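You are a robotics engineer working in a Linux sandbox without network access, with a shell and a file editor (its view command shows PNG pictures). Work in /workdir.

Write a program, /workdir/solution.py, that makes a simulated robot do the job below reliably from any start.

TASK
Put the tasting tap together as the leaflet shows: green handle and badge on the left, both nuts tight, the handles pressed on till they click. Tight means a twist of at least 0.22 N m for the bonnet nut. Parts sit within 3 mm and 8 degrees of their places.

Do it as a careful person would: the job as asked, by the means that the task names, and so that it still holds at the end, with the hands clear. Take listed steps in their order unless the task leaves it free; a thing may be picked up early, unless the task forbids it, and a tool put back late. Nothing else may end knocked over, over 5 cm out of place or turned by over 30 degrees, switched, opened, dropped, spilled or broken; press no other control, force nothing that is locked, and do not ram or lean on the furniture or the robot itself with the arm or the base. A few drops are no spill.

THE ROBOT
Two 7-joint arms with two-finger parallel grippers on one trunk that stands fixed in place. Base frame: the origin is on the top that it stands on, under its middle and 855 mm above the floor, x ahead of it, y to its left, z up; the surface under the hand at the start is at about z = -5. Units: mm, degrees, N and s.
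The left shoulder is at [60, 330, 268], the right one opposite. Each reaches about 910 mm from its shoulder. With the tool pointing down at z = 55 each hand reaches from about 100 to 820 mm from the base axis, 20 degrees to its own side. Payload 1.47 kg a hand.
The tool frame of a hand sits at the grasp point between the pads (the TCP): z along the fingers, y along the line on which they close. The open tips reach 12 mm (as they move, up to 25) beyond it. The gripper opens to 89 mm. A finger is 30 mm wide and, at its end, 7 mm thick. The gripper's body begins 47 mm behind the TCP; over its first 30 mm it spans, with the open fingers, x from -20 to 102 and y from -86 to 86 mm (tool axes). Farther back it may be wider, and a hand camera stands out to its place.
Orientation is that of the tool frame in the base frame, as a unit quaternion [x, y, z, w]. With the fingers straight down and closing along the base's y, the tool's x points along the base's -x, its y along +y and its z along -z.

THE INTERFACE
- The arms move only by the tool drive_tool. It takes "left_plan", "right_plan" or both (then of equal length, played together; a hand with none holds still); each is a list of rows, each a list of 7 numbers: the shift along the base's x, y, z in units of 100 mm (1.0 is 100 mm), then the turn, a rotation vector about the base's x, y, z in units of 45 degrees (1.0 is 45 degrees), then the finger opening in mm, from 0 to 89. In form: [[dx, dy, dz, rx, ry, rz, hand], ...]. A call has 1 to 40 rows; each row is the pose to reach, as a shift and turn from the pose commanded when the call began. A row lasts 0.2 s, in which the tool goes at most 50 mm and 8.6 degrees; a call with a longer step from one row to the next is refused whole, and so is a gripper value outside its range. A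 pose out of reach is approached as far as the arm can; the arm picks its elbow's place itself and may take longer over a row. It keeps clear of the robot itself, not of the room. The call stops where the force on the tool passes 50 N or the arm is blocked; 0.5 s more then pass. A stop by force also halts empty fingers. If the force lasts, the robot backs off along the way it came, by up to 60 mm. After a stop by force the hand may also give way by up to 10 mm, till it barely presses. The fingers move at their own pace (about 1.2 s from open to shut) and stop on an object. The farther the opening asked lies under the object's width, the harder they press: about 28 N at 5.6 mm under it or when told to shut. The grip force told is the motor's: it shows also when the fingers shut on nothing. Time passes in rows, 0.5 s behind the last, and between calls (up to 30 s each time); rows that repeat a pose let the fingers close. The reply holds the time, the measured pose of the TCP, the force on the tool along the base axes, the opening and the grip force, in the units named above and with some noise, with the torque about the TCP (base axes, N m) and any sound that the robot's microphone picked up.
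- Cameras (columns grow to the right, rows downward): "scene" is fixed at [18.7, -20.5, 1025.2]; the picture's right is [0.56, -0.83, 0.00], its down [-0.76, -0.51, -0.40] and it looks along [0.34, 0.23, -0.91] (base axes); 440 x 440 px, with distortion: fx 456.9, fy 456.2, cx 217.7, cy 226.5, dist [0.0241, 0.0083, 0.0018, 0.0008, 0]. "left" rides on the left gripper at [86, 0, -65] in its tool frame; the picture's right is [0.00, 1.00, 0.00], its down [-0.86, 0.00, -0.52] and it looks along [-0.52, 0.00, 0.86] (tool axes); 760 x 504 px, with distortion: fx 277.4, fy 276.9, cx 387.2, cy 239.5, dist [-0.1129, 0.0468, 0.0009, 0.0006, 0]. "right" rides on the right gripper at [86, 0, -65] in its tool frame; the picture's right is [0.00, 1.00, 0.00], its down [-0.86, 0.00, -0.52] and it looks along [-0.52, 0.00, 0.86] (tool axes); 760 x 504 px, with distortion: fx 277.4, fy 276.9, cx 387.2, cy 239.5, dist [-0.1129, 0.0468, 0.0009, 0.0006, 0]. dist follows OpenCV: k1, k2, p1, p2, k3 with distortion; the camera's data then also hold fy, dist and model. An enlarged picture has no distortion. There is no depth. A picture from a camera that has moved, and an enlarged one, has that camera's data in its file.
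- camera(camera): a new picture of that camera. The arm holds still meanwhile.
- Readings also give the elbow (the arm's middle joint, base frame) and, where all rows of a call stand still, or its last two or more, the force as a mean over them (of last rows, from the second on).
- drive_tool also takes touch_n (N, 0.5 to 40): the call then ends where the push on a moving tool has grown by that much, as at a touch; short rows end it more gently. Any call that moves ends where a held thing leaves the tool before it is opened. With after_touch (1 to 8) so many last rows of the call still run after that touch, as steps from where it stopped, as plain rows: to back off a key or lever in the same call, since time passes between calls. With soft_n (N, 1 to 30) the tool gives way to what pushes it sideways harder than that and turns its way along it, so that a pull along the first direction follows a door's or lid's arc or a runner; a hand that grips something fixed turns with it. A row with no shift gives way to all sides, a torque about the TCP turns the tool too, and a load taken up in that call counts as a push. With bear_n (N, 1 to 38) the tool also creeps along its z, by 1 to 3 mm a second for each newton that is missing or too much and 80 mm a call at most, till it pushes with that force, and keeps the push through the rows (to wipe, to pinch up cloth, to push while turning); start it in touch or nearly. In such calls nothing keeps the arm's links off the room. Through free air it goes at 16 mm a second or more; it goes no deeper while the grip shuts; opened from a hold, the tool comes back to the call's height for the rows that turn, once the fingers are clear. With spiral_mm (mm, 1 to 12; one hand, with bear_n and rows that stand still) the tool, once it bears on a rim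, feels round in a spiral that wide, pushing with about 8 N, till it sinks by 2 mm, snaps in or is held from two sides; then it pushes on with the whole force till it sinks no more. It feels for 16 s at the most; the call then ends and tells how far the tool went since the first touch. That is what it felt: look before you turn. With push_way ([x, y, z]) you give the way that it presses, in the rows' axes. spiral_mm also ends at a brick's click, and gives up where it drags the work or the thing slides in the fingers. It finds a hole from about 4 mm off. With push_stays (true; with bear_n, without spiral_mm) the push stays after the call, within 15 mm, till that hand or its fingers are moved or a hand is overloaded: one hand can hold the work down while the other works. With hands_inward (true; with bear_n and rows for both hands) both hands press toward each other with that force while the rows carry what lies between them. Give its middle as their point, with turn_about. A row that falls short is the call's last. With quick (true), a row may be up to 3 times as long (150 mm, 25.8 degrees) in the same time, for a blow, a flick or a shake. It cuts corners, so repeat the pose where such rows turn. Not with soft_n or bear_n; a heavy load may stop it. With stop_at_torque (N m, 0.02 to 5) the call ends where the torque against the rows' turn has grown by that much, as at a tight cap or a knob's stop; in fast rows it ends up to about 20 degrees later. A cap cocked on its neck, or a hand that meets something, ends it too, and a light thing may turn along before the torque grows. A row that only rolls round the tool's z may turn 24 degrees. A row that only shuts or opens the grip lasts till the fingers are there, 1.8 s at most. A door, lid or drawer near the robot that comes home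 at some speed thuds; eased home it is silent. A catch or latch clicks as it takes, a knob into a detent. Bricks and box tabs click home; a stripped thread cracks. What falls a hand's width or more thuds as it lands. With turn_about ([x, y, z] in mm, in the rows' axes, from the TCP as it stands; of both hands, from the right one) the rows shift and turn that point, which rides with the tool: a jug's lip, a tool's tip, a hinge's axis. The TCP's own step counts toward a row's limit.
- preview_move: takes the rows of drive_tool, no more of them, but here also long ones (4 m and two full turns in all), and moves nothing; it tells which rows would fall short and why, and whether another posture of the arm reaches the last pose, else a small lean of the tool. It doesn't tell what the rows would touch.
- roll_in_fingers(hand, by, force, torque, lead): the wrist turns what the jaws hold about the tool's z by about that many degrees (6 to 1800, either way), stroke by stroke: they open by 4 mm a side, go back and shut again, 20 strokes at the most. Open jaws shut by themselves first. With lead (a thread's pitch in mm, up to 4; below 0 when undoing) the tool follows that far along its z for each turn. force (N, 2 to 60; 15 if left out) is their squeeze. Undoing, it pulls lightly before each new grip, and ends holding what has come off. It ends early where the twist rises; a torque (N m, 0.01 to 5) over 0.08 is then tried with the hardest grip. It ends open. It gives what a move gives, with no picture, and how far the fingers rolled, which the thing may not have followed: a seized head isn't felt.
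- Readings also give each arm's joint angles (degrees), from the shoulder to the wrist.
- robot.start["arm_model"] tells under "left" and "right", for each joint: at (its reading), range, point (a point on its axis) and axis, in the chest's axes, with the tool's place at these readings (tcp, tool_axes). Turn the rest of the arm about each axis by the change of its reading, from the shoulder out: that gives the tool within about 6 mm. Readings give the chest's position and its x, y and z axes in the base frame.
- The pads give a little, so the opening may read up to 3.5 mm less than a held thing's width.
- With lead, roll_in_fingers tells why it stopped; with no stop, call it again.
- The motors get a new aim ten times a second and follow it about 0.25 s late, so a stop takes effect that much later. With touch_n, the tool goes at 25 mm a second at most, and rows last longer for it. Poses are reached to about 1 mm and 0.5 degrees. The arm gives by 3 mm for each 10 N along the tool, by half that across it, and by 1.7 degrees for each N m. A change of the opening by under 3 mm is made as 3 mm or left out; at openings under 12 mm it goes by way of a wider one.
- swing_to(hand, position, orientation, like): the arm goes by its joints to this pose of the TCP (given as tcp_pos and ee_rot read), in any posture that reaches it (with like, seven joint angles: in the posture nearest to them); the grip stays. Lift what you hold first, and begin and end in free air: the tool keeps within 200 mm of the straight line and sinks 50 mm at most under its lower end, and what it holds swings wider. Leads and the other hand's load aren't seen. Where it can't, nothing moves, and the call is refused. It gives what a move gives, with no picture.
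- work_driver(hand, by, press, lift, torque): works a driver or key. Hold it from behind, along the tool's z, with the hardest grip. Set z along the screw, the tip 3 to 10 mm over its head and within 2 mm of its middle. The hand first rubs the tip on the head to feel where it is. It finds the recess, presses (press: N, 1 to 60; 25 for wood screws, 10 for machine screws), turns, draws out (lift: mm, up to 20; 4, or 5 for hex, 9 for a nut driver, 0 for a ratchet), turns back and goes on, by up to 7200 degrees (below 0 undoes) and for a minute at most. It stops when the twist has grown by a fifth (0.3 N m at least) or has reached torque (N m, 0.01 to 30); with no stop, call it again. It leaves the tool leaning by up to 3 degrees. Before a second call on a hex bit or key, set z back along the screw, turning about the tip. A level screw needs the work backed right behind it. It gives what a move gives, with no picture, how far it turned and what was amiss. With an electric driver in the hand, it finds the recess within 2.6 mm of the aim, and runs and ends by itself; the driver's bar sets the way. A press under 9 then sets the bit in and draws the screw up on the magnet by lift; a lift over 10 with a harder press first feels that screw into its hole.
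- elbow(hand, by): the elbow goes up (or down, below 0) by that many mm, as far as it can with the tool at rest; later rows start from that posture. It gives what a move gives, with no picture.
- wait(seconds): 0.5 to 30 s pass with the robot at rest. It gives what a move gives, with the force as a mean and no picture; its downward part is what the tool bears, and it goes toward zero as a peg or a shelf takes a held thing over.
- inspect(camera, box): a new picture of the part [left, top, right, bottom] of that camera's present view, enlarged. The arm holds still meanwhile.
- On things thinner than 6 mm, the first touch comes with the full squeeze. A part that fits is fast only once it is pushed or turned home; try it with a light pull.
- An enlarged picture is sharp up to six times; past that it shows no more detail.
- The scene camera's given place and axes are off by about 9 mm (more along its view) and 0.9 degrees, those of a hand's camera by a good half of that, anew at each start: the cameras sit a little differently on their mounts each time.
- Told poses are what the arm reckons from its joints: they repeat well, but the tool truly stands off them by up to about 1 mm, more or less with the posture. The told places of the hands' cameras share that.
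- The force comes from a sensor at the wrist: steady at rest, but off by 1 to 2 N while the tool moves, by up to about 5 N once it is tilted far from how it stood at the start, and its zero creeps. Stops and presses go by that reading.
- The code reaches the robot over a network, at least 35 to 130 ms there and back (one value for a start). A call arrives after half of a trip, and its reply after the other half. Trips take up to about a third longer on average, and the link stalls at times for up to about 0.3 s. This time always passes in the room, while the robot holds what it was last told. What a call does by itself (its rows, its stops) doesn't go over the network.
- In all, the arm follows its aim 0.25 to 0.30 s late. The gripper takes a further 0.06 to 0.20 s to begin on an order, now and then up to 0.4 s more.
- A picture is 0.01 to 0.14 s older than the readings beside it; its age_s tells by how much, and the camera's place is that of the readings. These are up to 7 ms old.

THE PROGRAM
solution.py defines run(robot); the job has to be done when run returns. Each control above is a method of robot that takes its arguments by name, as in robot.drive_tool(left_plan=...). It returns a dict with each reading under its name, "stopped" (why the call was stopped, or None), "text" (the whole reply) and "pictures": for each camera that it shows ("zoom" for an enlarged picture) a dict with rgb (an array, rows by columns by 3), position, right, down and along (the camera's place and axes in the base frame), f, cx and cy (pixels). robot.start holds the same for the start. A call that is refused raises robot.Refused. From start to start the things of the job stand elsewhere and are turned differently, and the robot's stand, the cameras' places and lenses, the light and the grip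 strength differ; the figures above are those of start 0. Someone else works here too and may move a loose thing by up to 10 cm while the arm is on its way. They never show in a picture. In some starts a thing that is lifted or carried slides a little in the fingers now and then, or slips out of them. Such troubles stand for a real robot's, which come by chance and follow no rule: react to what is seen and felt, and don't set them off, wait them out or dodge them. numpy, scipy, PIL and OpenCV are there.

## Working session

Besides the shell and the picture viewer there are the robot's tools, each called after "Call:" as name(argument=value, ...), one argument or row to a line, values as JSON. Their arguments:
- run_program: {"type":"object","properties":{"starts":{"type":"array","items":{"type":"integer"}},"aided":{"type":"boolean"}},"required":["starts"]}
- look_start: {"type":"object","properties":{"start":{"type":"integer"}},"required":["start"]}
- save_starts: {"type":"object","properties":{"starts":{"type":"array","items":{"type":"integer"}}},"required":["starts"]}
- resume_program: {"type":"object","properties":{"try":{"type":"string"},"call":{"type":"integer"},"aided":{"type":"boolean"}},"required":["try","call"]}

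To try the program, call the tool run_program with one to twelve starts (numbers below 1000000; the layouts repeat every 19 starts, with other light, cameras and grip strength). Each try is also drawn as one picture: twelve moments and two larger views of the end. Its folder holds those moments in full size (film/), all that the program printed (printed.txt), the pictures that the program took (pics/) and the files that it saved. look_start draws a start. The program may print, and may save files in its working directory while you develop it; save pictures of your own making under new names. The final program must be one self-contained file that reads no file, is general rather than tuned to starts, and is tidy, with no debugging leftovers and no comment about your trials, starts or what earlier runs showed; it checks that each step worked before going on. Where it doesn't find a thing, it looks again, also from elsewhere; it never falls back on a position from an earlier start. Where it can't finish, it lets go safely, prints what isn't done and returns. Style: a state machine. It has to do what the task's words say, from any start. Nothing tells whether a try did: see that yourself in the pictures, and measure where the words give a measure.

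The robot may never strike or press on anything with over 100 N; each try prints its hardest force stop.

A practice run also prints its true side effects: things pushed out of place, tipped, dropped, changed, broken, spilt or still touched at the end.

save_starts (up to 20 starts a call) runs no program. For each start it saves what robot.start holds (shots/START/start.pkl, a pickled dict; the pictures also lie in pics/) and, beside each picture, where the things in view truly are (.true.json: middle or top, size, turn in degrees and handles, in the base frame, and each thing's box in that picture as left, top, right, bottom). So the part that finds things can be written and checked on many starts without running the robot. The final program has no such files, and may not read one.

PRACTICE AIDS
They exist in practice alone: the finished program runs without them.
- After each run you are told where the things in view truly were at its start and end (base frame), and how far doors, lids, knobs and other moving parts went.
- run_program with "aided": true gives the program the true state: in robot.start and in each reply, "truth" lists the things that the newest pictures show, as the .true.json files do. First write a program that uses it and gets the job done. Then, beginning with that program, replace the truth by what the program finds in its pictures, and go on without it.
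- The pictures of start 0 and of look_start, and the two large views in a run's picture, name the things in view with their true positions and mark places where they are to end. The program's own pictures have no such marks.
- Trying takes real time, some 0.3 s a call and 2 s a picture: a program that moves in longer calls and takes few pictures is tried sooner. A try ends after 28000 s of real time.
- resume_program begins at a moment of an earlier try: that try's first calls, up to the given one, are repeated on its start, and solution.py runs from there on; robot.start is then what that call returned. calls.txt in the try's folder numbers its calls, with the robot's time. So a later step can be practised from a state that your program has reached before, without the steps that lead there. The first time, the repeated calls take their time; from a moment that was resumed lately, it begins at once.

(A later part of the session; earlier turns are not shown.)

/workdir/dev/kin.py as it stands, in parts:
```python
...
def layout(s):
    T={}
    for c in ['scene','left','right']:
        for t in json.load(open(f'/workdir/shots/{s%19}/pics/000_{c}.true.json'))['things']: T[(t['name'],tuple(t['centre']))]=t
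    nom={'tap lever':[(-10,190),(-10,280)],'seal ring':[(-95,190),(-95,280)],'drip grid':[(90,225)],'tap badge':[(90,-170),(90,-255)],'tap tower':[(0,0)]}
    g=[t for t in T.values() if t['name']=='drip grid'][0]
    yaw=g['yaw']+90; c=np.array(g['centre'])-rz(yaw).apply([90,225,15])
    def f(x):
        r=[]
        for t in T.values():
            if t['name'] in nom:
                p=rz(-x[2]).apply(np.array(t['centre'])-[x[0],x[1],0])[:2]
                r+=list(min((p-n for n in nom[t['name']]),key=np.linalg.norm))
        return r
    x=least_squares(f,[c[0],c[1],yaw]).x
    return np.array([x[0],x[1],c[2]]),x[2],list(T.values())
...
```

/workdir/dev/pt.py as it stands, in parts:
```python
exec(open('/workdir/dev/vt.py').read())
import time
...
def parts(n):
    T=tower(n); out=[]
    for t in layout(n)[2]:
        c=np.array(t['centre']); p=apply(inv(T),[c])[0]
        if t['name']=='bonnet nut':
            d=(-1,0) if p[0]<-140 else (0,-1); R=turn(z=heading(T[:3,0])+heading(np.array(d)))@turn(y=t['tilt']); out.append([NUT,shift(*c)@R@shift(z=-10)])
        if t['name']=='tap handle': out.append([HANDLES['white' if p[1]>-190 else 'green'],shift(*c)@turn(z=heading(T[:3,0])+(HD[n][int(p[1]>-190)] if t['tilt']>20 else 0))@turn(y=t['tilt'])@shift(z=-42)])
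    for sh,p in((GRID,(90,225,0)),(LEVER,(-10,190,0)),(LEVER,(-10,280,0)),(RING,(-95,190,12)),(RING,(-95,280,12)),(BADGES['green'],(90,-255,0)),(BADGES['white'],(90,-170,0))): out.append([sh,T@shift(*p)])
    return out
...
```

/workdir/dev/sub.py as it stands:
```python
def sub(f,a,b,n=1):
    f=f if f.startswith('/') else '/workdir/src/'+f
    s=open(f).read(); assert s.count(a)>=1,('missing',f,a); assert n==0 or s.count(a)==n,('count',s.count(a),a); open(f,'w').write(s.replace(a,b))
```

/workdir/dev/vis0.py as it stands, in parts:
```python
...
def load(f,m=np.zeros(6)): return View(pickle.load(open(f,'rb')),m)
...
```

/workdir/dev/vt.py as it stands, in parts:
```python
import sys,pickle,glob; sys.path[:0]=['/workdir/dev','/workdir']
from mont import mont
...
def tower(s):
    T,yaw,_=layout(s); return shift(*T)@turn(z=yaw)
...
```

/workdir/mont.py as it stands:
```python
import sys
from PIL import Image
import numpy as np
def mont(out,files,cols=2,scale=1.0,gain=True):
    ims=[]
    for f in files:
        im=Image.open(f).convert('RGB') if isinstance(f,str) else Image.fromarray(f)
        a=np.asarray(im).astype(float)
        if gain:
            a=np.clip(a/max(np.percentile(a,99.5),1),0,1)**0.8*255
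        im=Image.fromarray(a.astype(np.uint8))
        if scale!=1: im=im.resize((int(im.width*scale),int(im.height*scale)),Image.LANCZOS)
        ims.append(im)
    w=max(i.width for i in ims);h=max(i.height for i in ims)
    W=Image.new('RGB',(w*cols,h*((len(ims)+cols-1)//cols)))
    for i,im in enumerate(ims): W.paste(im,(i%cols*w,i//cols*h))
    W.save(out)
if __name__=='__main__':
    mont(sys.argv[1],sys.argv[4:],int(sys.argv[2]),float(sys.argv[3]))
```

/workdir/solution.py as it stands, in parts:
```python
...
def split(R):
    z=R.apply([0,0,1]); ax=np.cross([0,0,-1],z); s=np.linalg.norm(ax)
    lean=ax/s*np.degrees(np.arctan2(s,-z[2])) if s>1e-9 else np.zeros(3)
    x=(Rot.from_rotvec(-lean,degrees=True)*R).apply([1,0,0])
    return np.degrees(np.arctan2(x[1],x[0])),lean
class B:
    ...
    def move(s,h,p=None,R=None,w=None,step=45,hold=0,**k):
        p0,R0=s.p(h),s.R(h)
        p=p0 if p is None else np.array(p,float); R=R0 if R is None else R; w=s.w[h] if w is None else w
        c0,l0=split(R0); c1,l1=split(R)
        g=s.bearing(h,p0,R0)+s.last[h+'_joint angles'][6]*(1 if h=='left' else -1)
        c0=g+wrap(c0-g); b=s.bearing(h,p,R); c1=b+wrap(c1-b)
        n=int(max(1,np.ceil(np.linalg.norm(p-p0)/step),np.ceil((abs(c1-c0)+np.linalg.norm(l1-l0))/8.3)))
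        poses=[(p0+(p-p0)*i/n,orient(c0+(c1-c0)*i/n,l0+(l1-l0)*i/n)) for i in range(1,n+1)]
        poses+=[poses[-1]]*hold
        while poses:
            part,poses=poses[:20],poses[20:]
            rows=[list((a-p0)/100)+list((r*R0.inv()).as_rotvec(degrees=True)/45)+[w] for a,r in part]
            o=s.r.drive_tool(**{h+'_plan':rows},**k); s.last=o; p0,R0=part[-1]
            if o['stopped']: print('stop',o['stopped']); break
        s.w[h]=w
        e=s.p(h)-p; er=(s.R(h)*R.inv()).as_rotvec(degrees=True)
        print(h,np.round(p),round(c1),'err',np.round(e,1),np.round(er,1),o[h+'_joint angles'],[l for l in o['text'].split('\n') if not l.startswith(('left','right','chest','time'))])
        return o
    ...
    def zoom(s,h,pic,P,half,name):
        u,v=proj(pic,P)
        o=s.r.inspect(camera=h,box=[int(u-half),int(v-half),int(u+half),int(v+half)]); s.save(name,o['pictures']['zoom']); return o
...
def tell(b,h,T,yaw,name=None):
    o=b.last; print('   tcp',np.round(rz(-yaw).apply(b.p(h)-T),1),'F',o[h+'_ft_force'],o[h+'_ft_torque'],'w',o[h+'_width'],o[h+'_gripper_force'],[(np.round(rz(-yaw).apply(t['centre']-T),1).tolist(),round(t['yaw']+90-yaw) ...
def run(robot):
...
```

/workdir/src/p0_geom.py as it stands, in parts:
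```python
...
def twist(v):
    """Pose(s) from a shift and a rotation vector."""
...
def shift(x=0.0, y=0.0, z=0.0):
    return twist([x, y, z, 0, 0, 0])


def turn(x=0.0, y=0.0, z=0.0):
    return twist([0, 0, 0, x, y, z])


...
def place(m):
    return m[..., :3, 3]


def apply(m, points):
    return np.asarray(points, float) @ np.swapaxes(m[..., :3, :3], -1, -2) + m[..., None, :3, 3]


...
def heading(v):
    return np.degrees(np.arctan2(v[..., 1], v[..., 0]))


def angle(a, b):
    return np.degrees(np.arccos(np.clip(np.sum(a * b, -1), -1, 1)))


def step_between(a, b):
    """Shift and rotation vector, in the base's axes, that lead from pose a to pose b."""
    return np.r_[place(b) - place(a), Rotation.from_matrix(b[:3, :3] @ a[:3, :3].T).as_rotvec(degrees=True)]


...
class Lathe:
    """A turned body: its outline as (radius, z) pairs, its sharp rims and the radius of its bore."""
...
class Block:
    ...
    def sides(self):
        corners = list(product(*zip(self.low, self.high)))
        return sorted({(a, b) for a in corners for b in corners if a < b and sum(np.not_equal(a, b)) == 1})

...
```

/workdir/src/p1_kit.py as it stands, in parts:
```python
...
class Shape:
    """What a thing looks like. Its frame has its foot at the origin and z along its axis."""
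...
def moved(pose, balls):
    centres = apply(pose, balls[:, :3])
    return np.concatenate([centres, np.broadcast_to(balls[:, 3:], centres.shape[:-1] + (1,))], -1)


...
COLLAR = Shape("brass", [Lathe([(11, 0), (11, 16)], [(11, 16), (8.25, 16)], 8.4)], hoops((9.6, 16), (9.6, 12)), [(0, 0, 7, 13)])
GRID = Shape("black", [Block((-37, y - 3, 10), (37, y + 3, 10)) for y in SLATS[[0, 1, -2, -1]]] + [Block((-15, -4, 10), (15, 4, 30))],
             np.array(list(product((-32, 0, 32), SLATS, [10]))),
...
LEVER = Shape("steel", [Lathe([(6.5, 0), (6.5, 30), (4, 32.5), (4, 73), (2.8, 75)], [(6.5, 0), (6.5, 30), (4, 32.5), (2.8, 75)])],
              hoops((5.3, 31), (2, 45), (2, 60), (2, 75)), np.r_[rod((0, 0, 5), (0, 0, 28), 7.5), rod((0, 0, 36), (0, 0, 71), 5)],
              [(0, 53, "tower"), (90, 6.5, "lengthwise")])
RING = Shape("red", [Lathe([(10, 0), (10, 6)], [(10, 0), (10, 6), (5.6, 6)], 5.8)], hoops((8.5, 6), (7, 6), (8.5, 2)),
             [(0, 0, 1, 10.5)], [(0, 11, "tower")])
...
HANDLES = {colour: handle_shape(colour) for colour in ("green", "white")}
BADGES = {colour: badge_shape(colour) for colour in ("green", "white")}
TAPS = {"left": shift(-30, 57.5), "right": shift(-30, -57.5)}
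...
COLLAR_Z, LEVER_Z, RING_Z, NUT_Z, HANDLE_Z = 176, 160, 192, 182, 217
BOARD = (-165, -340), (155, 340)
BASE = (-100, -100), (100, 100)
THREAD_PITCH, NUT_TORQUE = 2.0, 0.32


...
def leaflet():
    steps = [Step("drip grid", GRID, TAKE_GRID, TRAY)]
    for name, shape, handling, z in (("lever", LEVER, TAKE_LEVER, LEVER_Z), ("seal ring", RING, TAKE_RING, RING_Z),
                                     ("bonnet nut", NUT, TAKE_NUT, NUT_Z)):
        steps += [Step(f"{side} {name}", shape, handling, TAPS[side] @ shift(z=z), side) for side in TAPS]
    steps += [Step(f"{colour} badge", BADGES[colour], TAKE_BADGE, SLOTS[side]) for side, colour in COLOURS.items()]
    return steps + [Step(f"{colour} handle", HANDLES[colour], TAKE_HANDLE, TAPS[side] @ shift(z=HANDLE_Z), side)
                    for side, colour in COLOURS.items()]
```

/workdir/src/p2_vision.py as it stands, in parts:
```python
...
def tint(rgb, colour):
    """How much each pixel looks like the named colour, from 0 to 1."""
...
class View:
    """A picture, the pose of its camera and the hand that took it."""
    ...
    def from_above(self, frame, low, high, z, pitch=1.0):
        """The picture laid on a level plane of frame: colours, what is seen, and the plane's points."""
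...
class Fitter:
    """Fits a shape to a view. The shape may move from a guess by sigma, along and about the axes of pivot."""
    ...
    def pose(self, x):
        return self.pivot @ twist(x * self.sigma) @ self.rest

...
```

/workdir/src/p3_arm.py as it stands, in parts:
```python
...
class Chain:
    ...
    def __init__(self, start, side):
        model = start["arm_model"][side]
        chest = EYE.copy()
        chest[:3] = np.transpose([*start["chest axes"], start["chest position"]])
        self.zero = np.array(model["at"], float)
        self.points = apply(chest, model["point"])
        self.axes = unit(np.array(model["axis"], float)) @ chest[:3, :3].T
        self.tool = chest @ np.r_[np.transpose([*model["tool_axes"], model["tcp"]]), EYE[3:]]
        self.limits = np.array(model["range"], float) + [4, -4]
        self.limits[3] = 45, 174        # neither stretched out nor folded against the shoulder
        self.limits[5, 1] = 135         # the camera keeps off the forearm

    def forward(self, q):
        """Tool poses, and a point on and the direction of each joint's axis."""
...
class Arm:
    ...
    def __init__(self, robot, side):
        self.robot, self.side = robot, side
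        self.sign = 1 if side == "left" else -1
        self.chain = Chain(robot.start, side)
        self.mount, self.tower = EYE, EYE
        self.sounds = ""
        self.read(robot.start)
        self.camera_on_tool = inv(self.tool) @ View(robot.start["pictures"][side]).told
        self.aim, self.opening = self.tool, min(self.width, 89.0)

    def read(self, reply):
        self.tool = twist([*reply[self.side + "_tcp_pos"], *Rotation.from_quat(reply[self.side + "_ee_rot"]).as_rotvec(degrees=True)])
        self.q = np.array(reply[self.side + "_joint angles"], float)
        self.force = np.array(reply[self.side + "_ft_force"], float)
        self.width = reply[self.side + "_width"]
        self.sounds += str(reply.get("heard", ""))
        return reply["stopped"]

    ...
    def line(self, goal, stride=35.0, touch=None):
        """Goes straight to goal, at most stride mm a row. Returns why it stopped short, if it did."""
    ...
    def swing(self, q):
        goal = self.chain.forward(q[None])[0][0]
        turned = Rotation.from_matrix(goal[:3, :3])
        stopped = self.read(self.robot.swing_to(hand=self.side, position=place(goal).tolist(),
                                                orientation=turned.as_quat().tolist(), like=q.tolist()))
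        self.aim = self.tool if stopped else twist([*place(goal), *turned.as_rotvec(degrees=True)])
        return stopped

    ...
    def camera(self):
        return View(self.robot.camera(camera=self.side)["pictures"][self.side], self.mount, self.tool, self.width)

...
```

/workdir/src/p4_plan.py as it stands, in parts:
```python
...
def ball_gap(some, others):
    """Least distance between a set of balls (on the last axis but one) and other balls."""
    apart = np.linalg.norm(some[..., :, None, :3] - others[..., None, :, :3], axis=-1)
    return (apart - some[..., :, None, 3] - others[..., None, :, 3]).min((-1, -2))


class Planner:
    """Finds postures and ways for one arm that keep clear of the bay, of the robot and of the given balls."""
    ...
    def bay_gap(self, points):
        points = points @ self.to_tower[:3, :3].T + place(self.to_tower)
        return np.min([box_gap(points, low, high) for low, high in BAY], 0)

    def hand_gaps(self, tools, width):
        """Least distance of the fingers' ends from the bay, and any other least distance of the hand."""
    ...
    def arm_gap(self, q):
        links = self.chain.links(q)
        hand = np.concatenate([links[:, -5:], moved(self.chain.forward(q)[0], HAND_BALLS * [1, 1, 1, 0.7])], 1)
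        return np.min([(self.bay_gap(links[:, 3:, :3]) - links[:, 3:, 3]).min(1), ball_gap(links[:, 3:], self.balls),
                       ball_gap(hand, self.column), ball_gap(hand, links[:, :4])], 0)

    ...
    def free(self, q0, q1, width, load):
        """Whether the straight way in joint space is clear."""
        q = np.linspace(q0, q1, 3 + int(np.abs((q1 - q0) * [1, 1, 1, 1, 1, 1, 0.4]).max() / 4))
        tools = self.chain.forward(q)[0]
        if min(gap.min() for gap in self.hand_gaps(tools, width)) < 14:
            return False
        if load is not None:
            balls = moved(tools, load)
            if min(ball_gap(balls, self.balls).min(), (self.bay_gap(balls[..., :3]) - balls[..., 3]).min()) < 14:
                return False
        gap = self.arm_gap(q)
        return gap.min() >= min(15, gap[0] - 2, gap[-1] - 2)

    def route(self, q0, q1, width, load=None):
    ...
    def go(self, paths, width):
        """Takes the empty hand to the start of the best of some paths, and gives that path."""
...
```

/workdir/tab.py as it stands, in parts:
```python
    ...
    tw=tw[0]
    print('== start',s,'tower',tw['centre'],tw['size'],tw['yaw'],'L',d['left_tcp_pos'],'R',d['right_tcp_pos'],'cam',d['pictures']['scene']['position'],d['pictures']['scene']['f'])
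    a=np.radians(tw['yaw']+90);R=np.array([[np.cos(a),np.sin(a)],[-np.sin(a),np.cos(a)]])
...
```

```bash
cd /workdir && cat > src/p5_find.py <<'E'
# ---------------------------------------------------------------- finding things

def within(points, corners, margin=0.0):
    low, high = corners
    return ((points[..., :2] > np.subtract(low, margin)) & (points[..., :2] < np.add(high, margin))).all(-1)


def find_board(views):
    """The tower's rough pose from where the blue board shows, and how well that fits, from 0 to 1."""
    pitch, blue = 4.0, []
    for view in views:
        colours, seen, points = view.from_above(EYE, (-60, -760), (860, 860), 4, pitch)
        blue.append(tint(colours, "blue") * seen)
    blue = np.mean(blue, 0).astype(np.float32)
    spots = np.stack(np.meshgrid(np.arange(-300, 301, pitch), np.arange(-420, 421, pitch)), -1)
    fits = []
    for yaw in np.arange(-40, 40.1, 1.0):
        local = spots @ turn(z=yaw)[:2, :2]
        board = within(local, BOARD) & (local[..., 0] < RAIL) & ~within(local, BASE)
        pattern = np.where(board, 1.0, -1.5 * within(local, BOARD, 40)) / board.sum()
        _, score, _, (i, j) = cv2.minMaxLoc(cv2.matchTemplate(blue, pattern.astype(np.float32), cv2.TM_CCORR))
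        fits.append((shift(*points[j + spots.shape[0] // 2, i + spots.shape[1] // 2]) @ turn(z=yaw), score))
    return max(fits, key=lambda fit: fit[1])


E
python - <<'E'
import sys; sys.path.insert(0,'/workdir/dev')
from sub import sub
sub('p1_kit.py',"BASE = (-100, -100), (100, 100)\n","BASE = (-100, -100), (100, 100)\nRAIL = 140\n")
exec(open('/workdir/dev/vt.py').read())
import json,time
def things(s):
    T={}
    for c in ['scene','left','right']:
        for t in json.load(open(f'/workdir/shots/{s}/pics/000_{c}.true.json'))['things']: T[(t['name'],tuple(t['centre']))]=t
    return {k for k in T if k[0] in('bonnet nut','tap handle','drip grid')}
for s in range(57):
    d=pickle.load(open(f'/workdir/shots/{s}/start.pkl','rb')); t=time.time()
    T,sc=find_board([View(p) for p in d['pictures'].values()])
    print(s,step_between(tower(s),T)[[0,1,2,5]],round(sc,2),round(time.time()-t,1),things(s)^things(s%19), d['pictures']['scene']['position'],d['left_tcp_pos'])
E
```

```text
0 [9.85 3.16 0.   1.35] 0.48 0.4 set() [  18.7  -20.5 1025.2] [369.0, 541.0, 419.3]
1 [11.46  4.39 -2.   -0.07] 0.41 0.4 set() [  63.8  -28.6 1086.3] [391.9, 493.9, 331.2]
2 [ 9.95 -0.05 -1.   -0.65] 0.43 0.4 set() [ -99.6 -107.5 1060.2] [352.2, 300.4, 374.2]
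3 [-16.22  -3.88  -2.     2.25] 0.45 0.4 set() [   93.7 -1031.4   711.5] [325.4, 329.0, 410.9]
4 [-8.21 -0.99  5.    0.08] 0.6 0.4 set() [  44.8 -111.5 1049.6] [361.5, 289.1, 358.8]
5 [ 8.75 -4.51  4.   -1.27] 0.58 0.4 set() [  86.4 -130.6 1054.7] [377.8, 267.9, 344.5]
6 [ 4.6   1.64  0.   -0.13] 0.49 0.4 set() [ -30.    20.1 1055.3] [497.0, 445.4, 346.1]
7 [-4.71  4.85  4.    0.66] 0.39 0.4 set() [-238.3 -709.8 1086.4] [390.9, 527.8, 396.1]
8 [ 2.    2.18 -3.    0.68] 0.65 0.4 set() [-83.1  -1.3 784.4] [350.2, 174.6, 394.2]
9 [-0.82 -5.2  -5.    0.29] 0.6 0.4 set() [-88.7  -2.6 778.9] [344.2, 187.4, 405.5]
10 [-11.03  -4.03  -2.     1.22] 0.55 0.4 set() [  24.2 -691.5  529.4] [370.6, 276.8, 363.2]
11 [-7.38 -2.89  4.    1.2 ] 0.45 0.4 set() [  99.3 -817.3  501.5] [353.6, 298.4, 350.4]
12 [ 0.81  0.   -1.    0.06] 0.59 0.4 set() [-88.6  -3.7 779.1] [352.3, 171.3, 333.8]
13 [-8.1   0.96  2.    1.9 ] 0.35 0.4 set() [-288.3 -346.9  784.3] [363.6, 147.5, 346.6]
14 [ 2.78  5.2  -3.    0.65] 0.6 0.4 set() [ -53.6 -127.6 1024. ] [372.6, 119.9, 400.1]
15 [ 2.82  3.42 -2.   -0.44] 0.61 0.4 set() [ -38.4 -115.9 1102.4] [302.2, 248.6, 414.7]
16 [-4.02  3.06  2.    0.  ] 0.54 0.4 set() [ -61.8  -31.5 1028.8] [318.0, 228.9, 390.4]
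17 [ 7.58  1.67 -3.    0.64] 0.6 0.4 set() [  14.7   71.8 1040.9] [378.6, 265.6, 350.2]
18 [-3.96 -0.68 -2.   -1.18] 0.5 0.4 set() [  57.9 -718.4  442.2] [379.7, 516.5, 352.2]
19 [13.85 -4.84  0.   -0.65] 0.38 0.4 {('bonnet nut', (287.0, -103.0, 17.0)), ('bonnet nut', (301.0, -11.0, 14.0)), ('tap handle', (355.0, 2.0, 46.0)), ('drip grid', (430.0, 403.0, 19.0)), ('tap handle', (360.0, -82.0, 46.0)), ('bonnet nut', (287.0, -103.0, 14.0)), ('tap handle', (355.0, 2.0, 49.0)), ('tap handle', (360.0, -82.0, 49.0)), ('drip grid', (430.0, 403.0, 22.0)), ('bonnet nut', (301.0, -11.0, 17.0))} [  39.4  170.6 1077.6] [405.0, 493.4, 340.8]
20 [ 7.46  0.39 -2.   -0.07] 0.61 0.4 {('bonnet nut', (305.0, -10.0, 16.0)), ('drip grid', (394.0, 409.0, 20.0)), ('tap handle', (364.0, 2.0, 47.0)), ('bonnet nut', (284.0, -171.0, 16.0)), ('drip grid', (394.0, 409.0, 21.0)), ('bonnet nut', (284.0, -171.0, 15.0)), ('bonnet nut', (305.0, -10.0, 15.0)), ('tap handle', (364.0, 2.0, 48.0))} [-119.   522.3  947.4] [359.9, 370.3, 414.9]
21 [ 49.95 -48.05  -1.    -0.65] 0.61 0.4 {('tap handle', (328.0, -157.0, 17.0)), ('bonnet nut', (221.0, -62.0, 15.0)), ('tap handle', (372.0, -119.0, 11.0)), ('drip grid', (432.0, 264.0, 14.0)), ('tap handle', (379.0, -207.0, 11.0)), ('bonnet nut', (271.0, -111.0, 9.0)), ('drip grid', (381.0, 314.0, 20.0)), ('tap handle', (322.0, -69.0, 17.0)), ('bonnet nut', (266.0, -314.0, 6.0)), ('bonnet nut', (215.0, -265.0, 12.0))} [-84.3  -0.9 783.1] [326.6, 215.9, 372.8]
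22 [-8.22  0.12 -2.    0.25] 0.52 0.4 {('drip grid', (402.0, 347.0, 21.0)), ('drip grid', (402.0, 347.0, 22.0)), ('tap handle', (392.0, -60.0, 48.0)), ('bonnet nut', (299.0, -81.0, 16.0)), ('tap handle', (392.0, -60.0, 49.0)), ('bonnet nut', (344.0, -178.0, 16.0)), ('bonnet nut', (299.0, -81.0, 17.0)), ('bonnet nut', (344.0, -178.0, 17.0))} [ 219.  -757.5  475.7] [307.4, 242.5, 419.6]
23 [-0.21  3.01  5.    0.08] 0.65 0.4 {('tap handle', (391.0, -97.0, 44.0)), ('drip grid', (471.0, 302.0, 17.0)), ('tap handle', (396.0, -182.0, 44.0)), ('bonnet nut', (365.0, -274.0, 10.0)), ('drip grid', (471.0, 302.0, 14.0)), ('bonnet nut', (365.0, -274.0, 8.0)), ('tap handle', (391.0, -97.0, 41.0)), ('bonnet nut', (296.0, -102.0, 12.0)), ('tap handle', (396.0, -182.0, 41.0)), ('bonnet nut', (296.0, -102.0, 9.0))} [ 124.4 -793.8  456.2] [334.3, 203.4, 390.6]
24 [12.75 11.49  4.   -0.27] 0.51 0.4 {('tap handle', (382.0, -161.0, 20.0)), ('bonnet nut', (334.0, -217.0, 10.0)), ('bonnet nut', (291.0, -81.0, 10.0)), ('drip grid', (424.0, 312.0, 15.0)), ('tap handle', (382.0, -93.0, 51.0)), ('bonnet nut', (334.0, -217.0, 19.0)), ('drip grid', (424.0, 312.0, 24.0)), ('bonnet nut', (291.0, -81.0, 19.0)), ('tap handle', (382.0, -93.0, 42.0)), ('tap handle', (382.0, -161.0, 12.0))} [   9.7  -15.2 1060.6] [367.4, 281.6, 352.4]
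25 [-7.4   1.64  0.    0.87] 0.33 0.4 {('tap handle', (402.0, -175.0, 45.0)), ('bonnet nut', (361.0, -262.0, 14.0)), ('tap handle', (389.0, -91.0, 46.0)), ('tap handle', (402.0, -175.0, 46.0)), ('drip grid', (425.0, 315.0, 18.0)), ('bonnet nut', (326.0, -108.0, 13.0)), ('bonnet nut', (326.0, -108.0, 14.0)), ('drip grid', (425.0, 315.0, 19.0)), ('bonnet nut', (361.0, -262.0, 13.0)), ('tap handle', (389.0, -91.0, 45.0))} [ 136.9 -835.5  354.5] [328.1, 214.3, 374.4]
26 [-0.71  0.85  4.   -0.34] 0.4 0.4 {('bonnet nut', (273.0, 60.0, 9.0)), ('bonnet nut', (273.0, 60.0, 10.0)), ('drip grid', (381.0, 452.0, 14.0)), ('bonnet nut', (295.0, -94.0, 9.0)), ('drip grid', (381.0, 452.0, 15.0)), ('bonnet nut', (295.0, -94.0, 10.0))} [-115.6 -559.3  769.8] [401.2, 461.9, 409.5]
27 [ 2.   -1.82 -3.   -0.32] 0.59 0.4 {('bonnet nut', (296.0, -237.0, 17.0)), ('tap handle', (408.0, -141.0, 12.0)), ('tap handle', (408.0, -141.0, 19.0)), ('tap handle', (392.0, -244.0, 12.0)), ('bonnet nut', (299.0, -125.0, 17.0)), ('drip grid', (514.0, 245.0, 22.0)), ('bonnet nut', (299.0, -125.0, 10.0)), ('drip grid', (514.0, 245.0, 15.0)), ('bonnet nut', (296.0, -237.0, 10.0)), ('tap handle', (392.0, -244.0, 19.0))} [-83.7   5.8 784. ] [397.3, 237.6, 338.3]
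28 [ 3.18  6.8  -5.    0.29] 0.55 0.4 {('bonnet nut', (197.0, -279.0, 18.0)), ('bonnet nut', (207.0, -130.0, 18.0)), ('bonnet nut', (197.0, -279.0, 19.0)), ('drip grid', (451.0, 237.0, 24.0)), ('bonnet nut', (207.0, -130.0, 19.0)), ('drip grid', (451.0, 237.0, 23.0))} [-88.4  -4.4 779.3] [352.6, 171.8, 370.9]
29 [ 4.97 -4.03 -2.    0.22] 0.57 0.4 {('bonnet nut', (293.0, -58.0, 16.0)), ('tap handle', (372.0, -53.0, 20.0)), ('drip grid', (494.0, 321.0, 21.0)), ('bonnet nut', (289.0, -175.0, 16.0)), ('bonnet nut', (289.0, -175.0, 18.0)), ('bonnet nut', (293.0, -58.0, 18.0)), ('tap handle', (387.0, -184.0, 18.0)), ('tap handle', (372.0, -53.0, 18.0)), ('tap handle', (387.0, -184.0, 20.0)), ('drip grid', (494.0, 320.0, 23.0))} [  55.5  -14.  1070.6] [343.7, 310.0, 399.9]
30 [0.62 5.11 4.   0.2 ] 0.5 0.4 {('drip grid', (442.0, 321.0, 15.0)), ('tap handle', (390.0, -83.0, 41.0)), ('tap handle', (390.0, -83.0, 42.0)), ('bonnet nut', (295.0, -94.0, 10.0)), ('drip grid', (442.0, 321.0, 14.0)), ('bonnet nut', (382.0, -224.0, 10.0)), ('bonnet nut', (382.0, -224.0, 9.0)), ('bonnet nut', (295.0, -94.0, 9.0))} [-77.9   4.8 790.5] [362.6, 287.9, 349.3]
31 [ 0.81  0.   -1.    0.06] 0.57 0.4 {('bonnet nut', (214.0, -116.0, 15.0)), ('drip grid', (456.0, 252.0, 17.0)), ('tap handle', (308.0, -127.0, 47.0)), ('bonnet nut', (263.0, -304.0, 12.0)), ('tap handle', (298.0, -212.0, 47.0)), ('bonnet nut', (214.0, -116.0, 12.0)), ('tap handle', (308.0, -127.0, 44.0)), ('bonnet nut', (263.0, -304.0, 9.0)), ('drip grid', (456.0, 252.0, 20.0)), ('tap handle', (298.0, -212.0, 44.0))} [-88.3  -3.  779.3] [383.2, 259.5, 326.9]
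32 [-0.1  -3.04  2.   -0.1 ] 0.4 0.4 {('tap handle', (319.0, -215.0, 48.0)), ('bonnet nut', (227.0, -276.0, 16.0)), ('tap handle', (297.0, -297.0, 48.0)), ('bonnet nut', (227.0, -190.0, 12.0)), ('bonnet nut', (227.0, -190.0, 16.0)), ('bonnet nut', (227.0, -276.0, 12.0)), ('tap handle', (319.0, -215.0, 44.0)), ('tap handle', (297.0, -297.0, 44.0)), ('drip grid', (517.0, 141.0, 21.0)), ('drip grid', (517.0, 141.0, 17.0))} [-165.1 -421.4  849.5] [376.1, 107.6, 353.1]
33 [ 2.78  5.2  -3.    0.65] 0.52 0.4 {('tap handle', (309.0, -193.0, 44.0)), ('tap handle', (292.0, -277.0, 49.0)), ('bonnet nut', (224.0, -297.0, 12.0)), ('drip grid', (487.0, 173.0, 22.0)), ('bonnet nut', (247.0, -187.0, 17.0)), ('bonnet nut', (247.0, -187.0, 12.0)), ('tap handle', (292.0, -277.0, 44.0)), ('drip grid', (487.0, 173.0, 17.0)), ('bonnet nut', (224.0, -297.0, 17.0)), ('tap handle', (309.0, -194.0, 49.0))} [-133.1  171.4 1375.9] [378.4, 100.7, 318.3]
34 [10.82  3.42 -2.    0.56] 0.53 0.4 {('bonnet nut', (280.0, -64.0, 16.0)), ('drip grid', (397.0, 325.0, 21.0)), ('tap handle', (349.0, -64.0, 17.0)), ('tap handle', (431.0, -313.0, 5.0)), ('drip grid', (398.0, 325.0, 17.0)), ('bonnet nut', (280.0, -64.0, 12.0)), ('tap handle', (349.0, -64.0, 14.0)), ('bonnet nut', (278.0, -226.0, 16.0)), ('tap handle', (431.0, -312.0, 8.0)), ('bonnet nut', (278.0, -226.0, 12.0))} [  32.   -53.3 1126.8] [350.5, 302.7, 359.7]
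35 [23.98  3.06  2.   -1.  ] 0.56 0.4 {('bonnet nut', (209.0, -92.0, 12.0)), ('tap handle', (317.0, -190.0, 44.0)), ('tap handle', (320.0, -105.0, 43.0)), ('bonnet nut', (222.0, -186.0, 11.0)), ('drip grid', (434.0, 287.0, 16.0)), ('bonnet nut', (209.0, -92.0, 11.0)), ('tap handle', (317.0, -190.0, 43.0)), ('tap handle', (320.0, -105.0, 44.0)), ('bonnet nut', (222.0, -186.0, 12.0)), ('drip grid', (434.0, 287.0, 17.0))} [-143.4 -245.4  927.2] [388.9, 250.5, 346.4]
36 [ 3.58 -2.33 -3.   -0.36] 0.61 0.4 {('tap handle', (381.0, -195.0, 18.0)), ('bonnet nut', (298.0, -261.0, 17.0)), ('tap handle', (378.0, -92.0, 44.0)), ('bonnet nut', (298.0, -261.0, 12.0)), ('drip grid', (441.0, 311.0, 22.0)), ('bonnet nut', (283.0, -101.0, 17.0)), ('drip grid', (441.0, 311.0, 17.0)), ('bonnet nut', (283.0, -101.0, 12.0)), ('tap handle', (378.0, -92.0, 49.0)), ('tap handle', (381.0, -195.0, 14.0))} [  30.5  -76.2 1031.9] [361.5, 289.1, 359.1]
37 [ 4.04 -0.68 -2.   -0.18] 0.48 0.4 {('tap handle', (471.0, -136.0, 18.0)), ('tap handle', (471.0, -136.0, 17.0))} [ 166.1 -716.   503.8] [455.6, 447.3, 372.6]
38 [-2.15 -0.84  0.   -0.65] 0.46 0.4 {('bonnet nut', (301.0, -11.0, 14.0)), ('tap handle', (355.0, 2.0, 46.0)), ('drip grid', (430.0, 403.0, 19.0)), ('tap handle', (360.0, -82.0, 46.0)), ('bonnet nut', (287.0, -103.0, 14.0)), ('bonnet nut', (301.0, -11.0, 10.0)), ('bonnet nut', (287.0, -103.0, 10.0)), ('tap handle', (355.0, 2.0, 42.0)), ('tap handle', (360.0, -82.0, 42.0)), ('drip grid', (430.0, 403.0, 15.0))} [-87.7  19.3 782.2] [425.1, 472.5, 325.0]
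39 [-0.54 -3.61 -2.   -0.07] 0.64 0.4 {('bonnet nut', (305.0, -10.0, 16.0)), ('bonnet nut', (284.0, -171.0, 12.0)), ('drip grid', (394.0, 409.0, 17.0)), ('tap handle', (373.0, -108.0, 14.0)), ('tap handle', (364.0, 2.0, 44.0)), ('bonnet nut', (305.0, -10.0, 12.0)), ('tap handle', (373.0, -108.0, 17.0)), ('bonnet nut', (284.0, -171.0, 16.0)), ('drip grid', (394.0, 409.0, 21.0)), ('tap handle', (364.0, 2.0, 48.0))} [  24.1  -44.2 1069.6] [374.8, 409.5, 420.1]
40 [ 1.95 -0.05 -1.    0.35] 0.47 0.4 {('bonnet nut', (221.0, -62.0, 16.0)), ('bonnet nut', (221.0, -62.0, 15.0)), ('drip grid', (381.0, 314.0, 20.0)), ('drip grid', (382.0, 314.0, 21.0))} [ -89.6  180.8 1077.1] [353.8, 298.5, 364.5]
41 [-8.22 -7.88 -2.    1.25] 0.38 0.4 {('drip grid', (402.0, 347.0, 21.0)), ('tap handle', (414.0, -178.0, 12.0)), ('tap handle', (414.0, -178.0, 18.0)), ('tap handle', (392.0, -60.0, 42.0)), ('drip grid', (402.0, 347.0, 15.0)), ('bonnet nut', (299.0, -81.0, 10.0)), ('tap handle', (392.0, -60.0, 48.0)), ('bonnet nut', (299.0, -81.0, 16.0)), ('bonnet nut', (344.0, -178.0, 10.0)), ('bonnet nut', (344.0, -178.0, 16.0))} [  -7.8 -110.8 1039.2] [470.5, 359.3, 353.0]
42 [-4.21 -4.99  5.    0.08] 0.55 0.4 {('drip grid', (471.0, 302.0, 14.0)), ('bonnet nut', (296.0, -102.0, 11.0)), ('bonnet nut', (365.0, -274.0, 8.0)), ('tap handle', (391.0, -97.0, 41.0)), ('tap handle', (396.0, -182.0, 41.0)), ('tap handle', (391.0, -97.0, 43.0)), ('drip grid', (471.0, 302.0, 16.0)), ('tap handle', (396.0, -182.0, 43.0)), ('bonnet nut', (365.0, -274.0, 9.0)), ('bonnet nut', (296.0, -102.0, 9.0))} [  81.2 -749.1  551.5] [375.9, 318.4, 375.6]
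43 [-3.25  3.49  4.   -0.27] 0.61 0.4 {('tap handle', (382.0, -161.0, 11.0)), ('tap handle', (382.0, -161.0, 12.0))} [-86.6  11.3 781.6] [346.9, 306.4, 392.0]
44 [ 0.6   1.64  0.   -0.13] 0.42 0.4 {('bonnet nut', (361.0, -262.0, 14.0)), ('tap handle', (389.0, -91.0, 46.0)), ('bonnet nut', (361.0, -262.0, 16.0)), ('tap handle', (389.0, -91.0, 48.0)), ('tap handle', (402.0, -175.0, 46.0)), ('bonnet nut', (326.0, -108.0, 16.0)), ('tap handle', (402.0, -175.0, 48.0)), ('bonnet nut', (326.0, -108.0, 14.0)), ('drip grid', (425.0, 315.0, 19.0)), ('drip grid', (425.0, 315.0, 21.0))} [ -12.5 -769.1  474. ] [288.9, 264.4, 421.4]
45 [15.29  8.85  4.   -0.34] 0.33 0.4 {('bonnet nut', (273.0, 60.0, 12.0)), ('bonnet nut', (295.0, -94.0, 12.0)), ('tap handle', (357.0, -61.0, 11.0)), ('tap handle', (365.0, 72.0, 11.0)), ('drip grid', (381.0, 452.0, 15.0)), ('drip grid', (381.0, 452.0, 17.0)), ('bonnet nut', (273.0, 60.0, 10.0)), ('bonnet nut', (295.0, -94.0, 10.0)), ('tap handle', (365.0, 72.0, 13.0)), ('tap handle', (357.0, -62.0, 13.0))} [   2.6 -137.1 1108.3] [393.9, 496.8, 403.2]
46 [-2.   -1.82 -3.   -0.32] 0.57 0.4 {('bonnet nut', (296.0, -237.0, 17.0)), ('tap handle', (408.0, -141.0, 13.0)), ('bonnet nut', (296.0, -237.0, 12.0)), ('tap handle', (408.0, -141.0, 19.0)), ('bonnet nut', (299.0, -125.0, 17.0)), ('drip grid', (514.0, 245.0, 22.0)), ('tap handle', (392.0, -244.0, 13.0)), ('drip grid', (514.0, 245.0, 17.0)), ('bonnet nut', (299.0, -125.0, 12.0)), ('tap handle', (392.0, -244.0, 19.0))} [ -68.  -129.9 1384.2] [326.1, 216.9, 411.1]
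47 [ 3.18 -1.2  -5.    2.29] 0.55 0.4 {('tap handle', (313.0, -116.0, 20.0)), ('tap handle', (313.0, -116.0, 15.0)), ('bonnet nut', (197.0, -279.0, 13.0)), ('bonnet nut', (197.0, -279.0, 19.0)), ('tap handle', (326.0, -246.0, 20.0)), ('drip grid', (451.0, 237.0, 24.0)), ('tap handle', (326.0, -246.0, 15.0)), ('drip grid', (451.0, 237.0, 18.0)), ('bonnet nut', (207.0, -130.0, 13.0)), ('bonnet nut', (207.0, -130.0, 19.0))} [-84.8  -0.3 782.5] [328.4, 212.9, 361.8]
48 [ 0.97 -4.03 -2.    0.22] 0.53 0.4 set() [-77.9  21.1 793.8] [357.0, 294.1, 342.7]
49 [0.62 1.11 4.   0.2 ] 0.49 0.4 {('drip grid', (442.0, 321.0, 15.0)), ('bonnet nut', (295.0, -94.0, 17.0)), ('tap handle', (480.0, -262.0, 8.0)), ('bonnet nut', (382.0, -224.0, 17.0)), ('drip grid', (442.0, 321.0, 22.0)), ('tap handle', (480.0, -262.0, 15.0)), ('tap handle', (390.0, -83.0, 49.0)), ('tap handle', (390.0, -83.0, 42.0)), ('bonnet nut', (295.0, -94.0, 10.0)), ('bonnet nut', (382.0, -224.0, 10.0))} [ -42.9 -313.9 1397.9] [307.2, 242.8, 403.7]
50 [-3.19 -4.   -1.    1.06] 0.55 0.4 {('bonnet nut', (263.0, -304.0, 11.0)), ('bonnet nut', (263.0, -304.0, 12.0))} [ -85.3  -79.9 1065.7] [381.7, 261.9, 351.7]
51 [-4.1  -3.04  2.   -0.1 ] 0.6 0.4 {('bonnet nut', (227.0, -276.0, 9.0)), ('tap handle', (297.0, -297.0, 41.0)), ('bonnet nut', (227.0, -190.0, 12.0)), ('drip grid', (517.0, 141.0, 14.0)), ('bonnet nut', (227.0, -276.0, 12.0)), ('tap handle', (319.0, -215.0, 44.0)), ('tap handle', (297.0, -297.0, 44.0)), ('tap handle', (319.0, -215.0, 41.0)), ('drip grid', (517.0, 141.0, 17.0)), ('bonnet nut', (227.0, -190.0, 9.0))} [-279.1 -344.1  792.6] [375.0, 113.2, 397.7]
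52 [-1.22  5.2  -3.   -0.35] 0.4 0.4 {('tap handle', (309.0, -193.0, 43.0)), ('bonnet nut', (224.0, -297.0, 11.0)), ('bonnet nut', (247.0, -187.0, 11.0)), ('tap handle', (292.0, -277.0, 43.0)), ('tap handle', (292.0, -277.0, 49.0)), ('drip grid', (487.0, 173.0, 16.0)), ('drip grid', (487.0, 173.0, 22.0)), ('bonnet nut', (247.0, -187.0, 17.0)), ('bonnet nut', (224.0, -297.0, 17.0)), ('tap handle', (309.0, -194.0, 49.0))} [-88.7 -12.4 779.8] [362.7, 147.3, 384.1]
53 [ 2.82  3.42 -2.   -0.44] 0.52 0.4 {('bonnet nut', (280.0, -64.0, 10.0)), ('drip grid', (397.0, 325.0, 15.0)), ('bonnet nut', (280.0, -64.0, 16.0)), ('drip grid', (397.0, 325.0, 21.0)), ('tap handle', (349.0, -64.0, 11.0)), ('tap handle', (349.0, -64.0, 17.0)), ('bonnet nut', (278.0, -226.0, 10.0)), ('bonnet nut', (278.0, -226.0, 16.0)), ('tap handle', (431.0, -312.0, 8.0)), ('tap handle', (431.0, -312.0, 2.0))} [-85.2   5.4 782.4] [338.4, 315.8, 393.5]
54 [-8.02  7.06  2.    2.  ] 0.48 0.4 set() [-89.6  14.5 779.4] [331.8, 206.5, 412.1]
55 [-0.42  1.67 -3.   -0.36] 0.62 0.4 {('bonnet nut', (298.0, -261.0, 15.0)), ('bonnet nut', (283.0, -101.0, 15.0)), ('tap handle', (381.0, -195.0, 18.0)), ('bonnet nut', (298.0, -261.0, 17.0)), ('tap handle', (381.0, -194.0, 16.0)), ('drip grid', (441.0, 311.0, 22.0)), ('bonnet nut', (283.0, -101.0, 17.0)), ('tap handle', (378.0, -92.0, 47.0)), ('tap handle', (378.0, -92.0, 49.0)), ('drip grid', (441.0, 311.0, 20.0))} [  98.1 -682.5  630.2] [371.6, 275.2, 366.8]
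56 [12.04 -0.68 -2.   -0.18] 0.45 0.4 {('drip grid', (389.0, 407.0, 21.0)), ('bonnet nut', (311.0, -13.0, 16.0)), ('tap handle', (367.0, 0.0, 48.0)), ('tap handle', (471.0, -136.0, 18.0)), ('bonnet nut', (338.0, -175.0, 16.0)), ('bonnet nut', (311.0, -13.0, 19.0)), ('tap handle', (367.0, 0.0, 51.0)), ('drip grid', (389.0, 407.0, 24.0)), ('tap handle', (471.0, -136.0, 20.0)), ('bonnet nut', (338.0, -175.0, 19.0))} [  70.3  -83.9 1086.5] [389.6, 461.0, 354.2]
```

```bash
cd /workdir
python - <<'E'
import sys; sys.path.insert(0,'/workdir/dev')
from sub import sub
sub('/workdir/dev/kin.py',"shots/{s%19}/pics","shots/{s if s<57 else s%19}/pics")
sub('p1_kit.py','''GRID = Shape(''','''COLLARS = Shape("brass", [Lathe([(11, 0), (11, 16)], [(11, 16), (8.25, 16)], 8.4, shift(y=y)) for y in (-57.5, 57.5)],
                np.concatenate([COLLAR.core + [0, y, 0] for y in (-57.5, 57.5)]), [])
GRID = Shape(''')
sub('p1_kit.py','''RAIL = 140
''','''RAIL = 140
CUPS, RING_PEGS = [(-10, 190, 0), (-10, 280, 0)], [(-95, 190, 12), (-95, 280, 12)]
RACKS, HANDLE_PEGS = [(90, -170, 0), (90, -255, 0)], [(-10, -170, 0), (-10, -255, 0)]
HOLDERS = {LEVER: CUPS, RING: RING_PEGS, **dict.fromkeys(BADGES.values(), RACKS), **dict.fromkeys(HANDLES.values(), HANDLE_PEGS)}
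HOLDER_BALLS = np.array([(x, y, z, r) for spots, z, r in ((CUPS, 8, 16), (RING_PEGS, 8, 10), (RACKS, 8, 15), (HANDLE_PEGS, 8, 6), (HANDLE_PEGS, 18, 6))
                         for x, y, _ in spots], float)
''')
sub('p4_plan.py','''        tools = self.chain.forward(q)[0]
        if min(gap.min() for gap in self.hand_gaps(tools, width)) < 14:
            return False
        if load is not None:
            balls = moved(tools, load)
            if min(ball_gap(balls, self.balls).min(), (self.bay_gap(balls[..., :3]) - balls[..., 3]).min()) < 14:
                return False
        gap = self.arm_gap(q)
        return gap.min() >= min(15, gap[0] - 2, gap[-1] - 2)
''','''        tools = self.chain.forward(q)[0]
        gaps = [*self.hand_gaps(tools, width), self.arm_gap(q)]
        if load is not None:
            balls = moved(tools, load)
            gaps += [ball_gap(balls, self.balls), (self.bay_gap(balls[..., :3]) - balls[..., 3]).min(1)]
        out = np.linspace(0, len(q) - 1, len(q))
        return all((gap >= np.minimum(15, np.minimum(gap[0] + 2 * out, gap[-1] + 2 * out[::-1]) - 2)).all() for gap in gaps)
''')
E
cat > src/p6_job.py <<'E'
# ---------------------------------------------------------------- the job

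class State(Enum):
    SURVEY = auto()
    CALIBRATE = auto()
    FIND = auto()
    FINISH = auto()
    DONE = auto()


@dataclass(eq=False)
class Part:
    shape: Shape
    pose: np.ndarray


class Job:
    """The state machine. Each state is a method that returns the next state."""

    def __init__(self, robot):
        self.robot = robot
        self.arms = {side: Arm(robot, side) for side in ("left", "right")}
        self.arm = self.arms["left"]
        self.todo, self.done, self.loose = leaflet(), [], []

    def run(self):
        state = State.SURVEY
        while state is not State.DONE:
            state = getattr(self, state.name.lower())()

    def planner(self, arm, part=None, tap=None):
        """A planner that avoids everything but the given part and what is on the given tap."""
        holders = moved(arm.tower, HOLDER_BALLS)
        if part is not None and angle(part.pose[:3, 2], UP) < 10:
            holders = holders[np.linalg.norm(holders[:, :2] - part.pose[:2, 3], axis=1) > 6]
        balls = [moved(other.pose, other.shape.balls) for other in self.loose if other is not part]
        balls += [moved(arm.tower @ step.seat, step.shape.balls) for step in self.done if step.tap is None or step.tap != tap]
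        balls += [moved(arm.tower @ TAPS[side] @ shift(z=COLLAR_Z), COLLAR.balls) for side in TAPS if side != tap]
        return Planner(arm, next(other for other in self.arms.values() if other is not arm), np.concatenate([holders] + balls))

    def park(self, arm):
        """Takes a hand high over its own end of the board, from where it sees that half."""
        self.planner(arm).go([[arm.tower @ shift(20, 265 * arm.sign - 15, 400) @ turn(z=90 * arm.sign) @ turn(x=180)]], arm.opening)

    def survey(self):
        tower, score = find_board([View(picture) for picture in self.robot.start["pictures"].values()])
        for arm in self.arms.values():
            arm.tower, arm.opening = tower, 40.0
            beyond = arm.sign * (inv(tower) @ arm.tool)[1, 3] - 240
            arm.line(shift(*(-arm.sign * max(beyond, 0) * tower[:3, 1])) @ arm.aim)
        for side in ("right", "left"):
            self.park(self.arms[side])
        tower, score = find_board([arm.camera() for arm in self.arms.values()])
        for arm in self.arms.values():
            arm.tower = tower
        return State.CALIBRATE

    def calibrate(self):
        for side in ("right", "left"):
            arm = self.arms[side]
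            arm.tower = self.arms["right"].tower
            calibration = Calibration(arm)
            for spin, roll, pitch in ((170, 0, 0), (110, 25, 8), (20, 0, -25), (80, -30, 0)):
                over = arm.tower @ shift(-30, 0, 192)
                self.planner(arm).go([[over @ turn(arm.sign * roll * share, pitch * share) @ turn(z=arm.sign * spin + more)
                                       @ turn(x=180) @ shift(z=-95)] for more in (0, -15, 15) for share in (1, 0.8)], arm.opening)
                calibration.look()
            self.park(arm)
        return State.FIND

    def find(self):
        return State.DONE


def run(robot):
    Job(robot).run()
E
cat >> src/p5_find.py <<'E'
class Calibration:
    """Finds the tower and how a camera sits on its hand, from looks at both collars from several sides."""
    BETWEEN = shift(-30, 0, COLLAR_Z)
    TOPS = np.array([(0, -57.5, 16), (0, 57.5, 16)])
    SIGMA = np.array([3, 3, 5, 0.4, 0.4, 0.4, 15, 15, 8, 0.02, 0.02, 3])

    def __init__(self, arm):
        self.arm, self.rough, self.looks, self.error = arm, arm.tower, [], np.inf

    def poses(self, x):
        mount, tower = twist((x * self.SIGMA).reshape(2, 6))
        return mount, self.rough @ tower

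    def misfit(self, x):
        mount, tower = self.poses(x)
        return np.ravel([apply(camera @ mount @ seen, self.TOPS) - apply(tower @ self.BETWEEN, self.TOPS) for camera, seen in self.looks])

    def look(self):
        arm = self.arm
        guess = arm.tower @ self.BETWEEN
        view = arm.zoom(apply(guess, COLLARS.extent), 15 if self.looks else 35)
        fit = Fitter(view, COLLARS, guess, (9, 9, 6, 0.7, 0.5, 2)).fit()
        if fit.good:
            self.looks.append((view.told, inv(view.pose) @ fit.pose))
            x = least_squares(lambda x: np.r_[self.misfit(x) / 0.4, x], np.zeros(12)).x
            arm.mount, arm.tower = self.poses(x)
            self.error = np.abs(self.misfit(x)).max()


E
cat > dev/shim.py <<'E'


# ================= DEV SHIM
import pickle, time, traceback
np.set_printoptions(precision=1, suppress=True, linewidth=220)
class _D: pass
D = _D(); D.n = 0; D.t = 0.0; D.events = []; D.truth = []; D.job = None; D.f = None
def log(*a):
    if D.f is None: D.f = open('log.txt', 'w')
    print(f'[{D.n} {D.t:.0f}s]', *a, file=D.f, flush=True)
def _name(sh):
    for k, v in globals().items():
        if v is sh: return k
        if k in ('HANDLES', 'BADGES'):
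            for c, s in v.items():
                if s is sh: return k[:-1] + '_' + c
    return '?'
def _rel(m, arm=None):
    r = inv((arm or D.job.arm).tower) @ m
    return f'({r[0,3]:.1f},{r[1,3]:.1f},{r[2,3]:.1f} tilt {angle(r[:3,2],UP):.1f}@{heading(r[:3,2]):.0f} x@{heading(r[:3,0]):.0f})'
class _Proxy:
    def __init__(s, r): s._r = r; s.start = r.start; s.Refused = r.Refused
    def __getattr__(s, k):
        f = getattr(s._r, k)
        def g(**kw):
            try: o = f(**kw)
            except s.Refused as e:
                log('REFUSED', k, str(e)[:300]); raise
            D.n += 1; D.t = o.get('time_s', D.t)
            for p in (o.get('pictures') or {}).values(): p['n'] = D.n; p['side'] = kw.get('camera')
            if o.get('truth') and o.get('pictures'): D.truth = o['truth']; D.events.append(('truth', D.n, o['truth']))
            if 'left_tcp_pos' in o:
                h = kw.get('hand') or ('left' if 'left_plan' in kw else 'right'); a = D.job.arms[h]
                m = twist([*o[h + '_tcp_pos'], *Rotation.from_quat(o[h + '_ee_rot']).as_rotvec(degrees=True)])
                extra = [l for l in o['text'].split('\n') if not l.startswith(('left', 'right', 'chest', 'time', 'truth')) and l.strip()]
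                opts = {x: y for x, y in kw.items() if x not in ('left_plan', 'right_plan', 'hand', 'position', 'orientation', 'like')}
                log('   ', k[:5], h[0], _rel(m @ turn(x=180), a), 'q', np.rint(o[h + '_joint angles']).astype(int), 'F', np.array(o[h + '_ft_force']), 'w', o[h + '_width'], opts or '',
                    ('dq %.0f' % np.abs(np.array(kw['like']) - o[h + '_joint angles']).max()) if 'like' in kw else '', ' | '.join(extra)[:400])
            return o
        return g
_fit = Fitter.fit
def _logged_fit(self):
    r = _fit(self); v = self.view; guess = self.pose(np.zeros(6)); a = D.job.arms.get(v.picture.get('side'), D.job.arm)
    D.events.append(('fit', v.picture.get('n'), dict(shape=_name(self.shape), guess=guess, sigma=self.sigma, pivot=self.pivot, pose=r.pose, edges=r.edges, colour=r.colour, state=D.state,
        tool=v.tool, width=v.width, mount=inv(v.told) @ v.pose, tower=a.tower, side=a.side, cam={k: x for k, x in v.picture.items() if k != 'rgb'})))
    log('  fit', _name(self.shape), _rel(r.pose, a), 'moved', place(inv(a.tower) @ r.pose) - place(inv(a.tower) @ guess), f'e{r.edges:.2f} c{r.colour:.2f}')
    return r
Fitter.fit = _logged_fit
def _wrap_state(name):
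    f = getattr(Job, name)
    def g(self):
        D.state = name; c = time.process_time()
        log('STATE', name, self.todo[0].name if self.todo else '')
        try: return f(self)
        except Exception as e:
            log('TROUBLE', name, self.todo[0].name if self.todo else '', repr(e)); raise
        finally:
            if time.process_time() - c > 4: log('  cpu %.0f' % (time.process_time() - c))
    setattr(Job, name, g)
def _save():
    D.events.append(('end', D.n, {h: dict(mount=a.mount, tower=a.tower) for h, a in D.job.arms.items()}))
    pickle.dump(D.events, open('events.pkl', 'wb'))
def run(robot):
    for s in State:
        if s is not State.DONE: _wrap_state(s.name.lower())
    D.events.append(('truth', 0, robot.start.get('truth'))); D.state = ''; t0 = time.time()
    D.job = Job(_Proxy(robot))
    try: D.job.run()
    except Exception:
        log(traceback.format_exc()); raise
    finally:
        for h, a in D.job.arms.items(): log(h, 'mount', step_between(EYE, a.mount).round(2).tolist(), 'tower', step_between(EYE, a.tower).round(2).tolist())
        log('END real %.0f cpu %.0f' % (time.time() - t0, time.process_time())); _save()
E
cat > dev/x_collect.py <<'E'
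def _snap(arm, tag, pts, margin):
    v = arm.zoom(pts, margin)
    D.events.append(('snap', D.n, dict(tag=tag, tool=v.tool, width=v.width, mount=arm.mount, tower=arm.tower, side=arm.side, cam={k: x for k, x in v.picture.items() if k != 'rgb'})))
def _collect(self):
    for arm in self.arms.values():
        _snap(arm, 'over', apply(arm.tower, [(x, arm.sign * y, 0) for x in (-200, 160) for y in (90, 430)]), 5)
        for t in list(D.truth):
            p = apply(inv(arm.tower), [t['centre']])[0]
            if p[1] * arm.sign > 50 and t['name'] in ('tap handle', 'bonnet nut'): _snap(arm, t['name'], [t['centre']], 50)
    return State.DONE
Job.find = _collect
E
cat > build.sh <<'E'
#!/bin/sh
# build.sh            -> final program;  build.sh dbg [extra.py] -> with logging shim
cd /workdir
cat src/p*.py > solution.py
if [ "$1" = dbg ]; then cat dev/shim.py >> solution.py; [ -n "$2" ] && cat dev/$2 >> solution.py; fi
python -m py_compile solution.py && wc -l solution.py
E
chmod +x build.sh; ./build.sh dbg x_collect.py
```

```text
1078 solution.py
```

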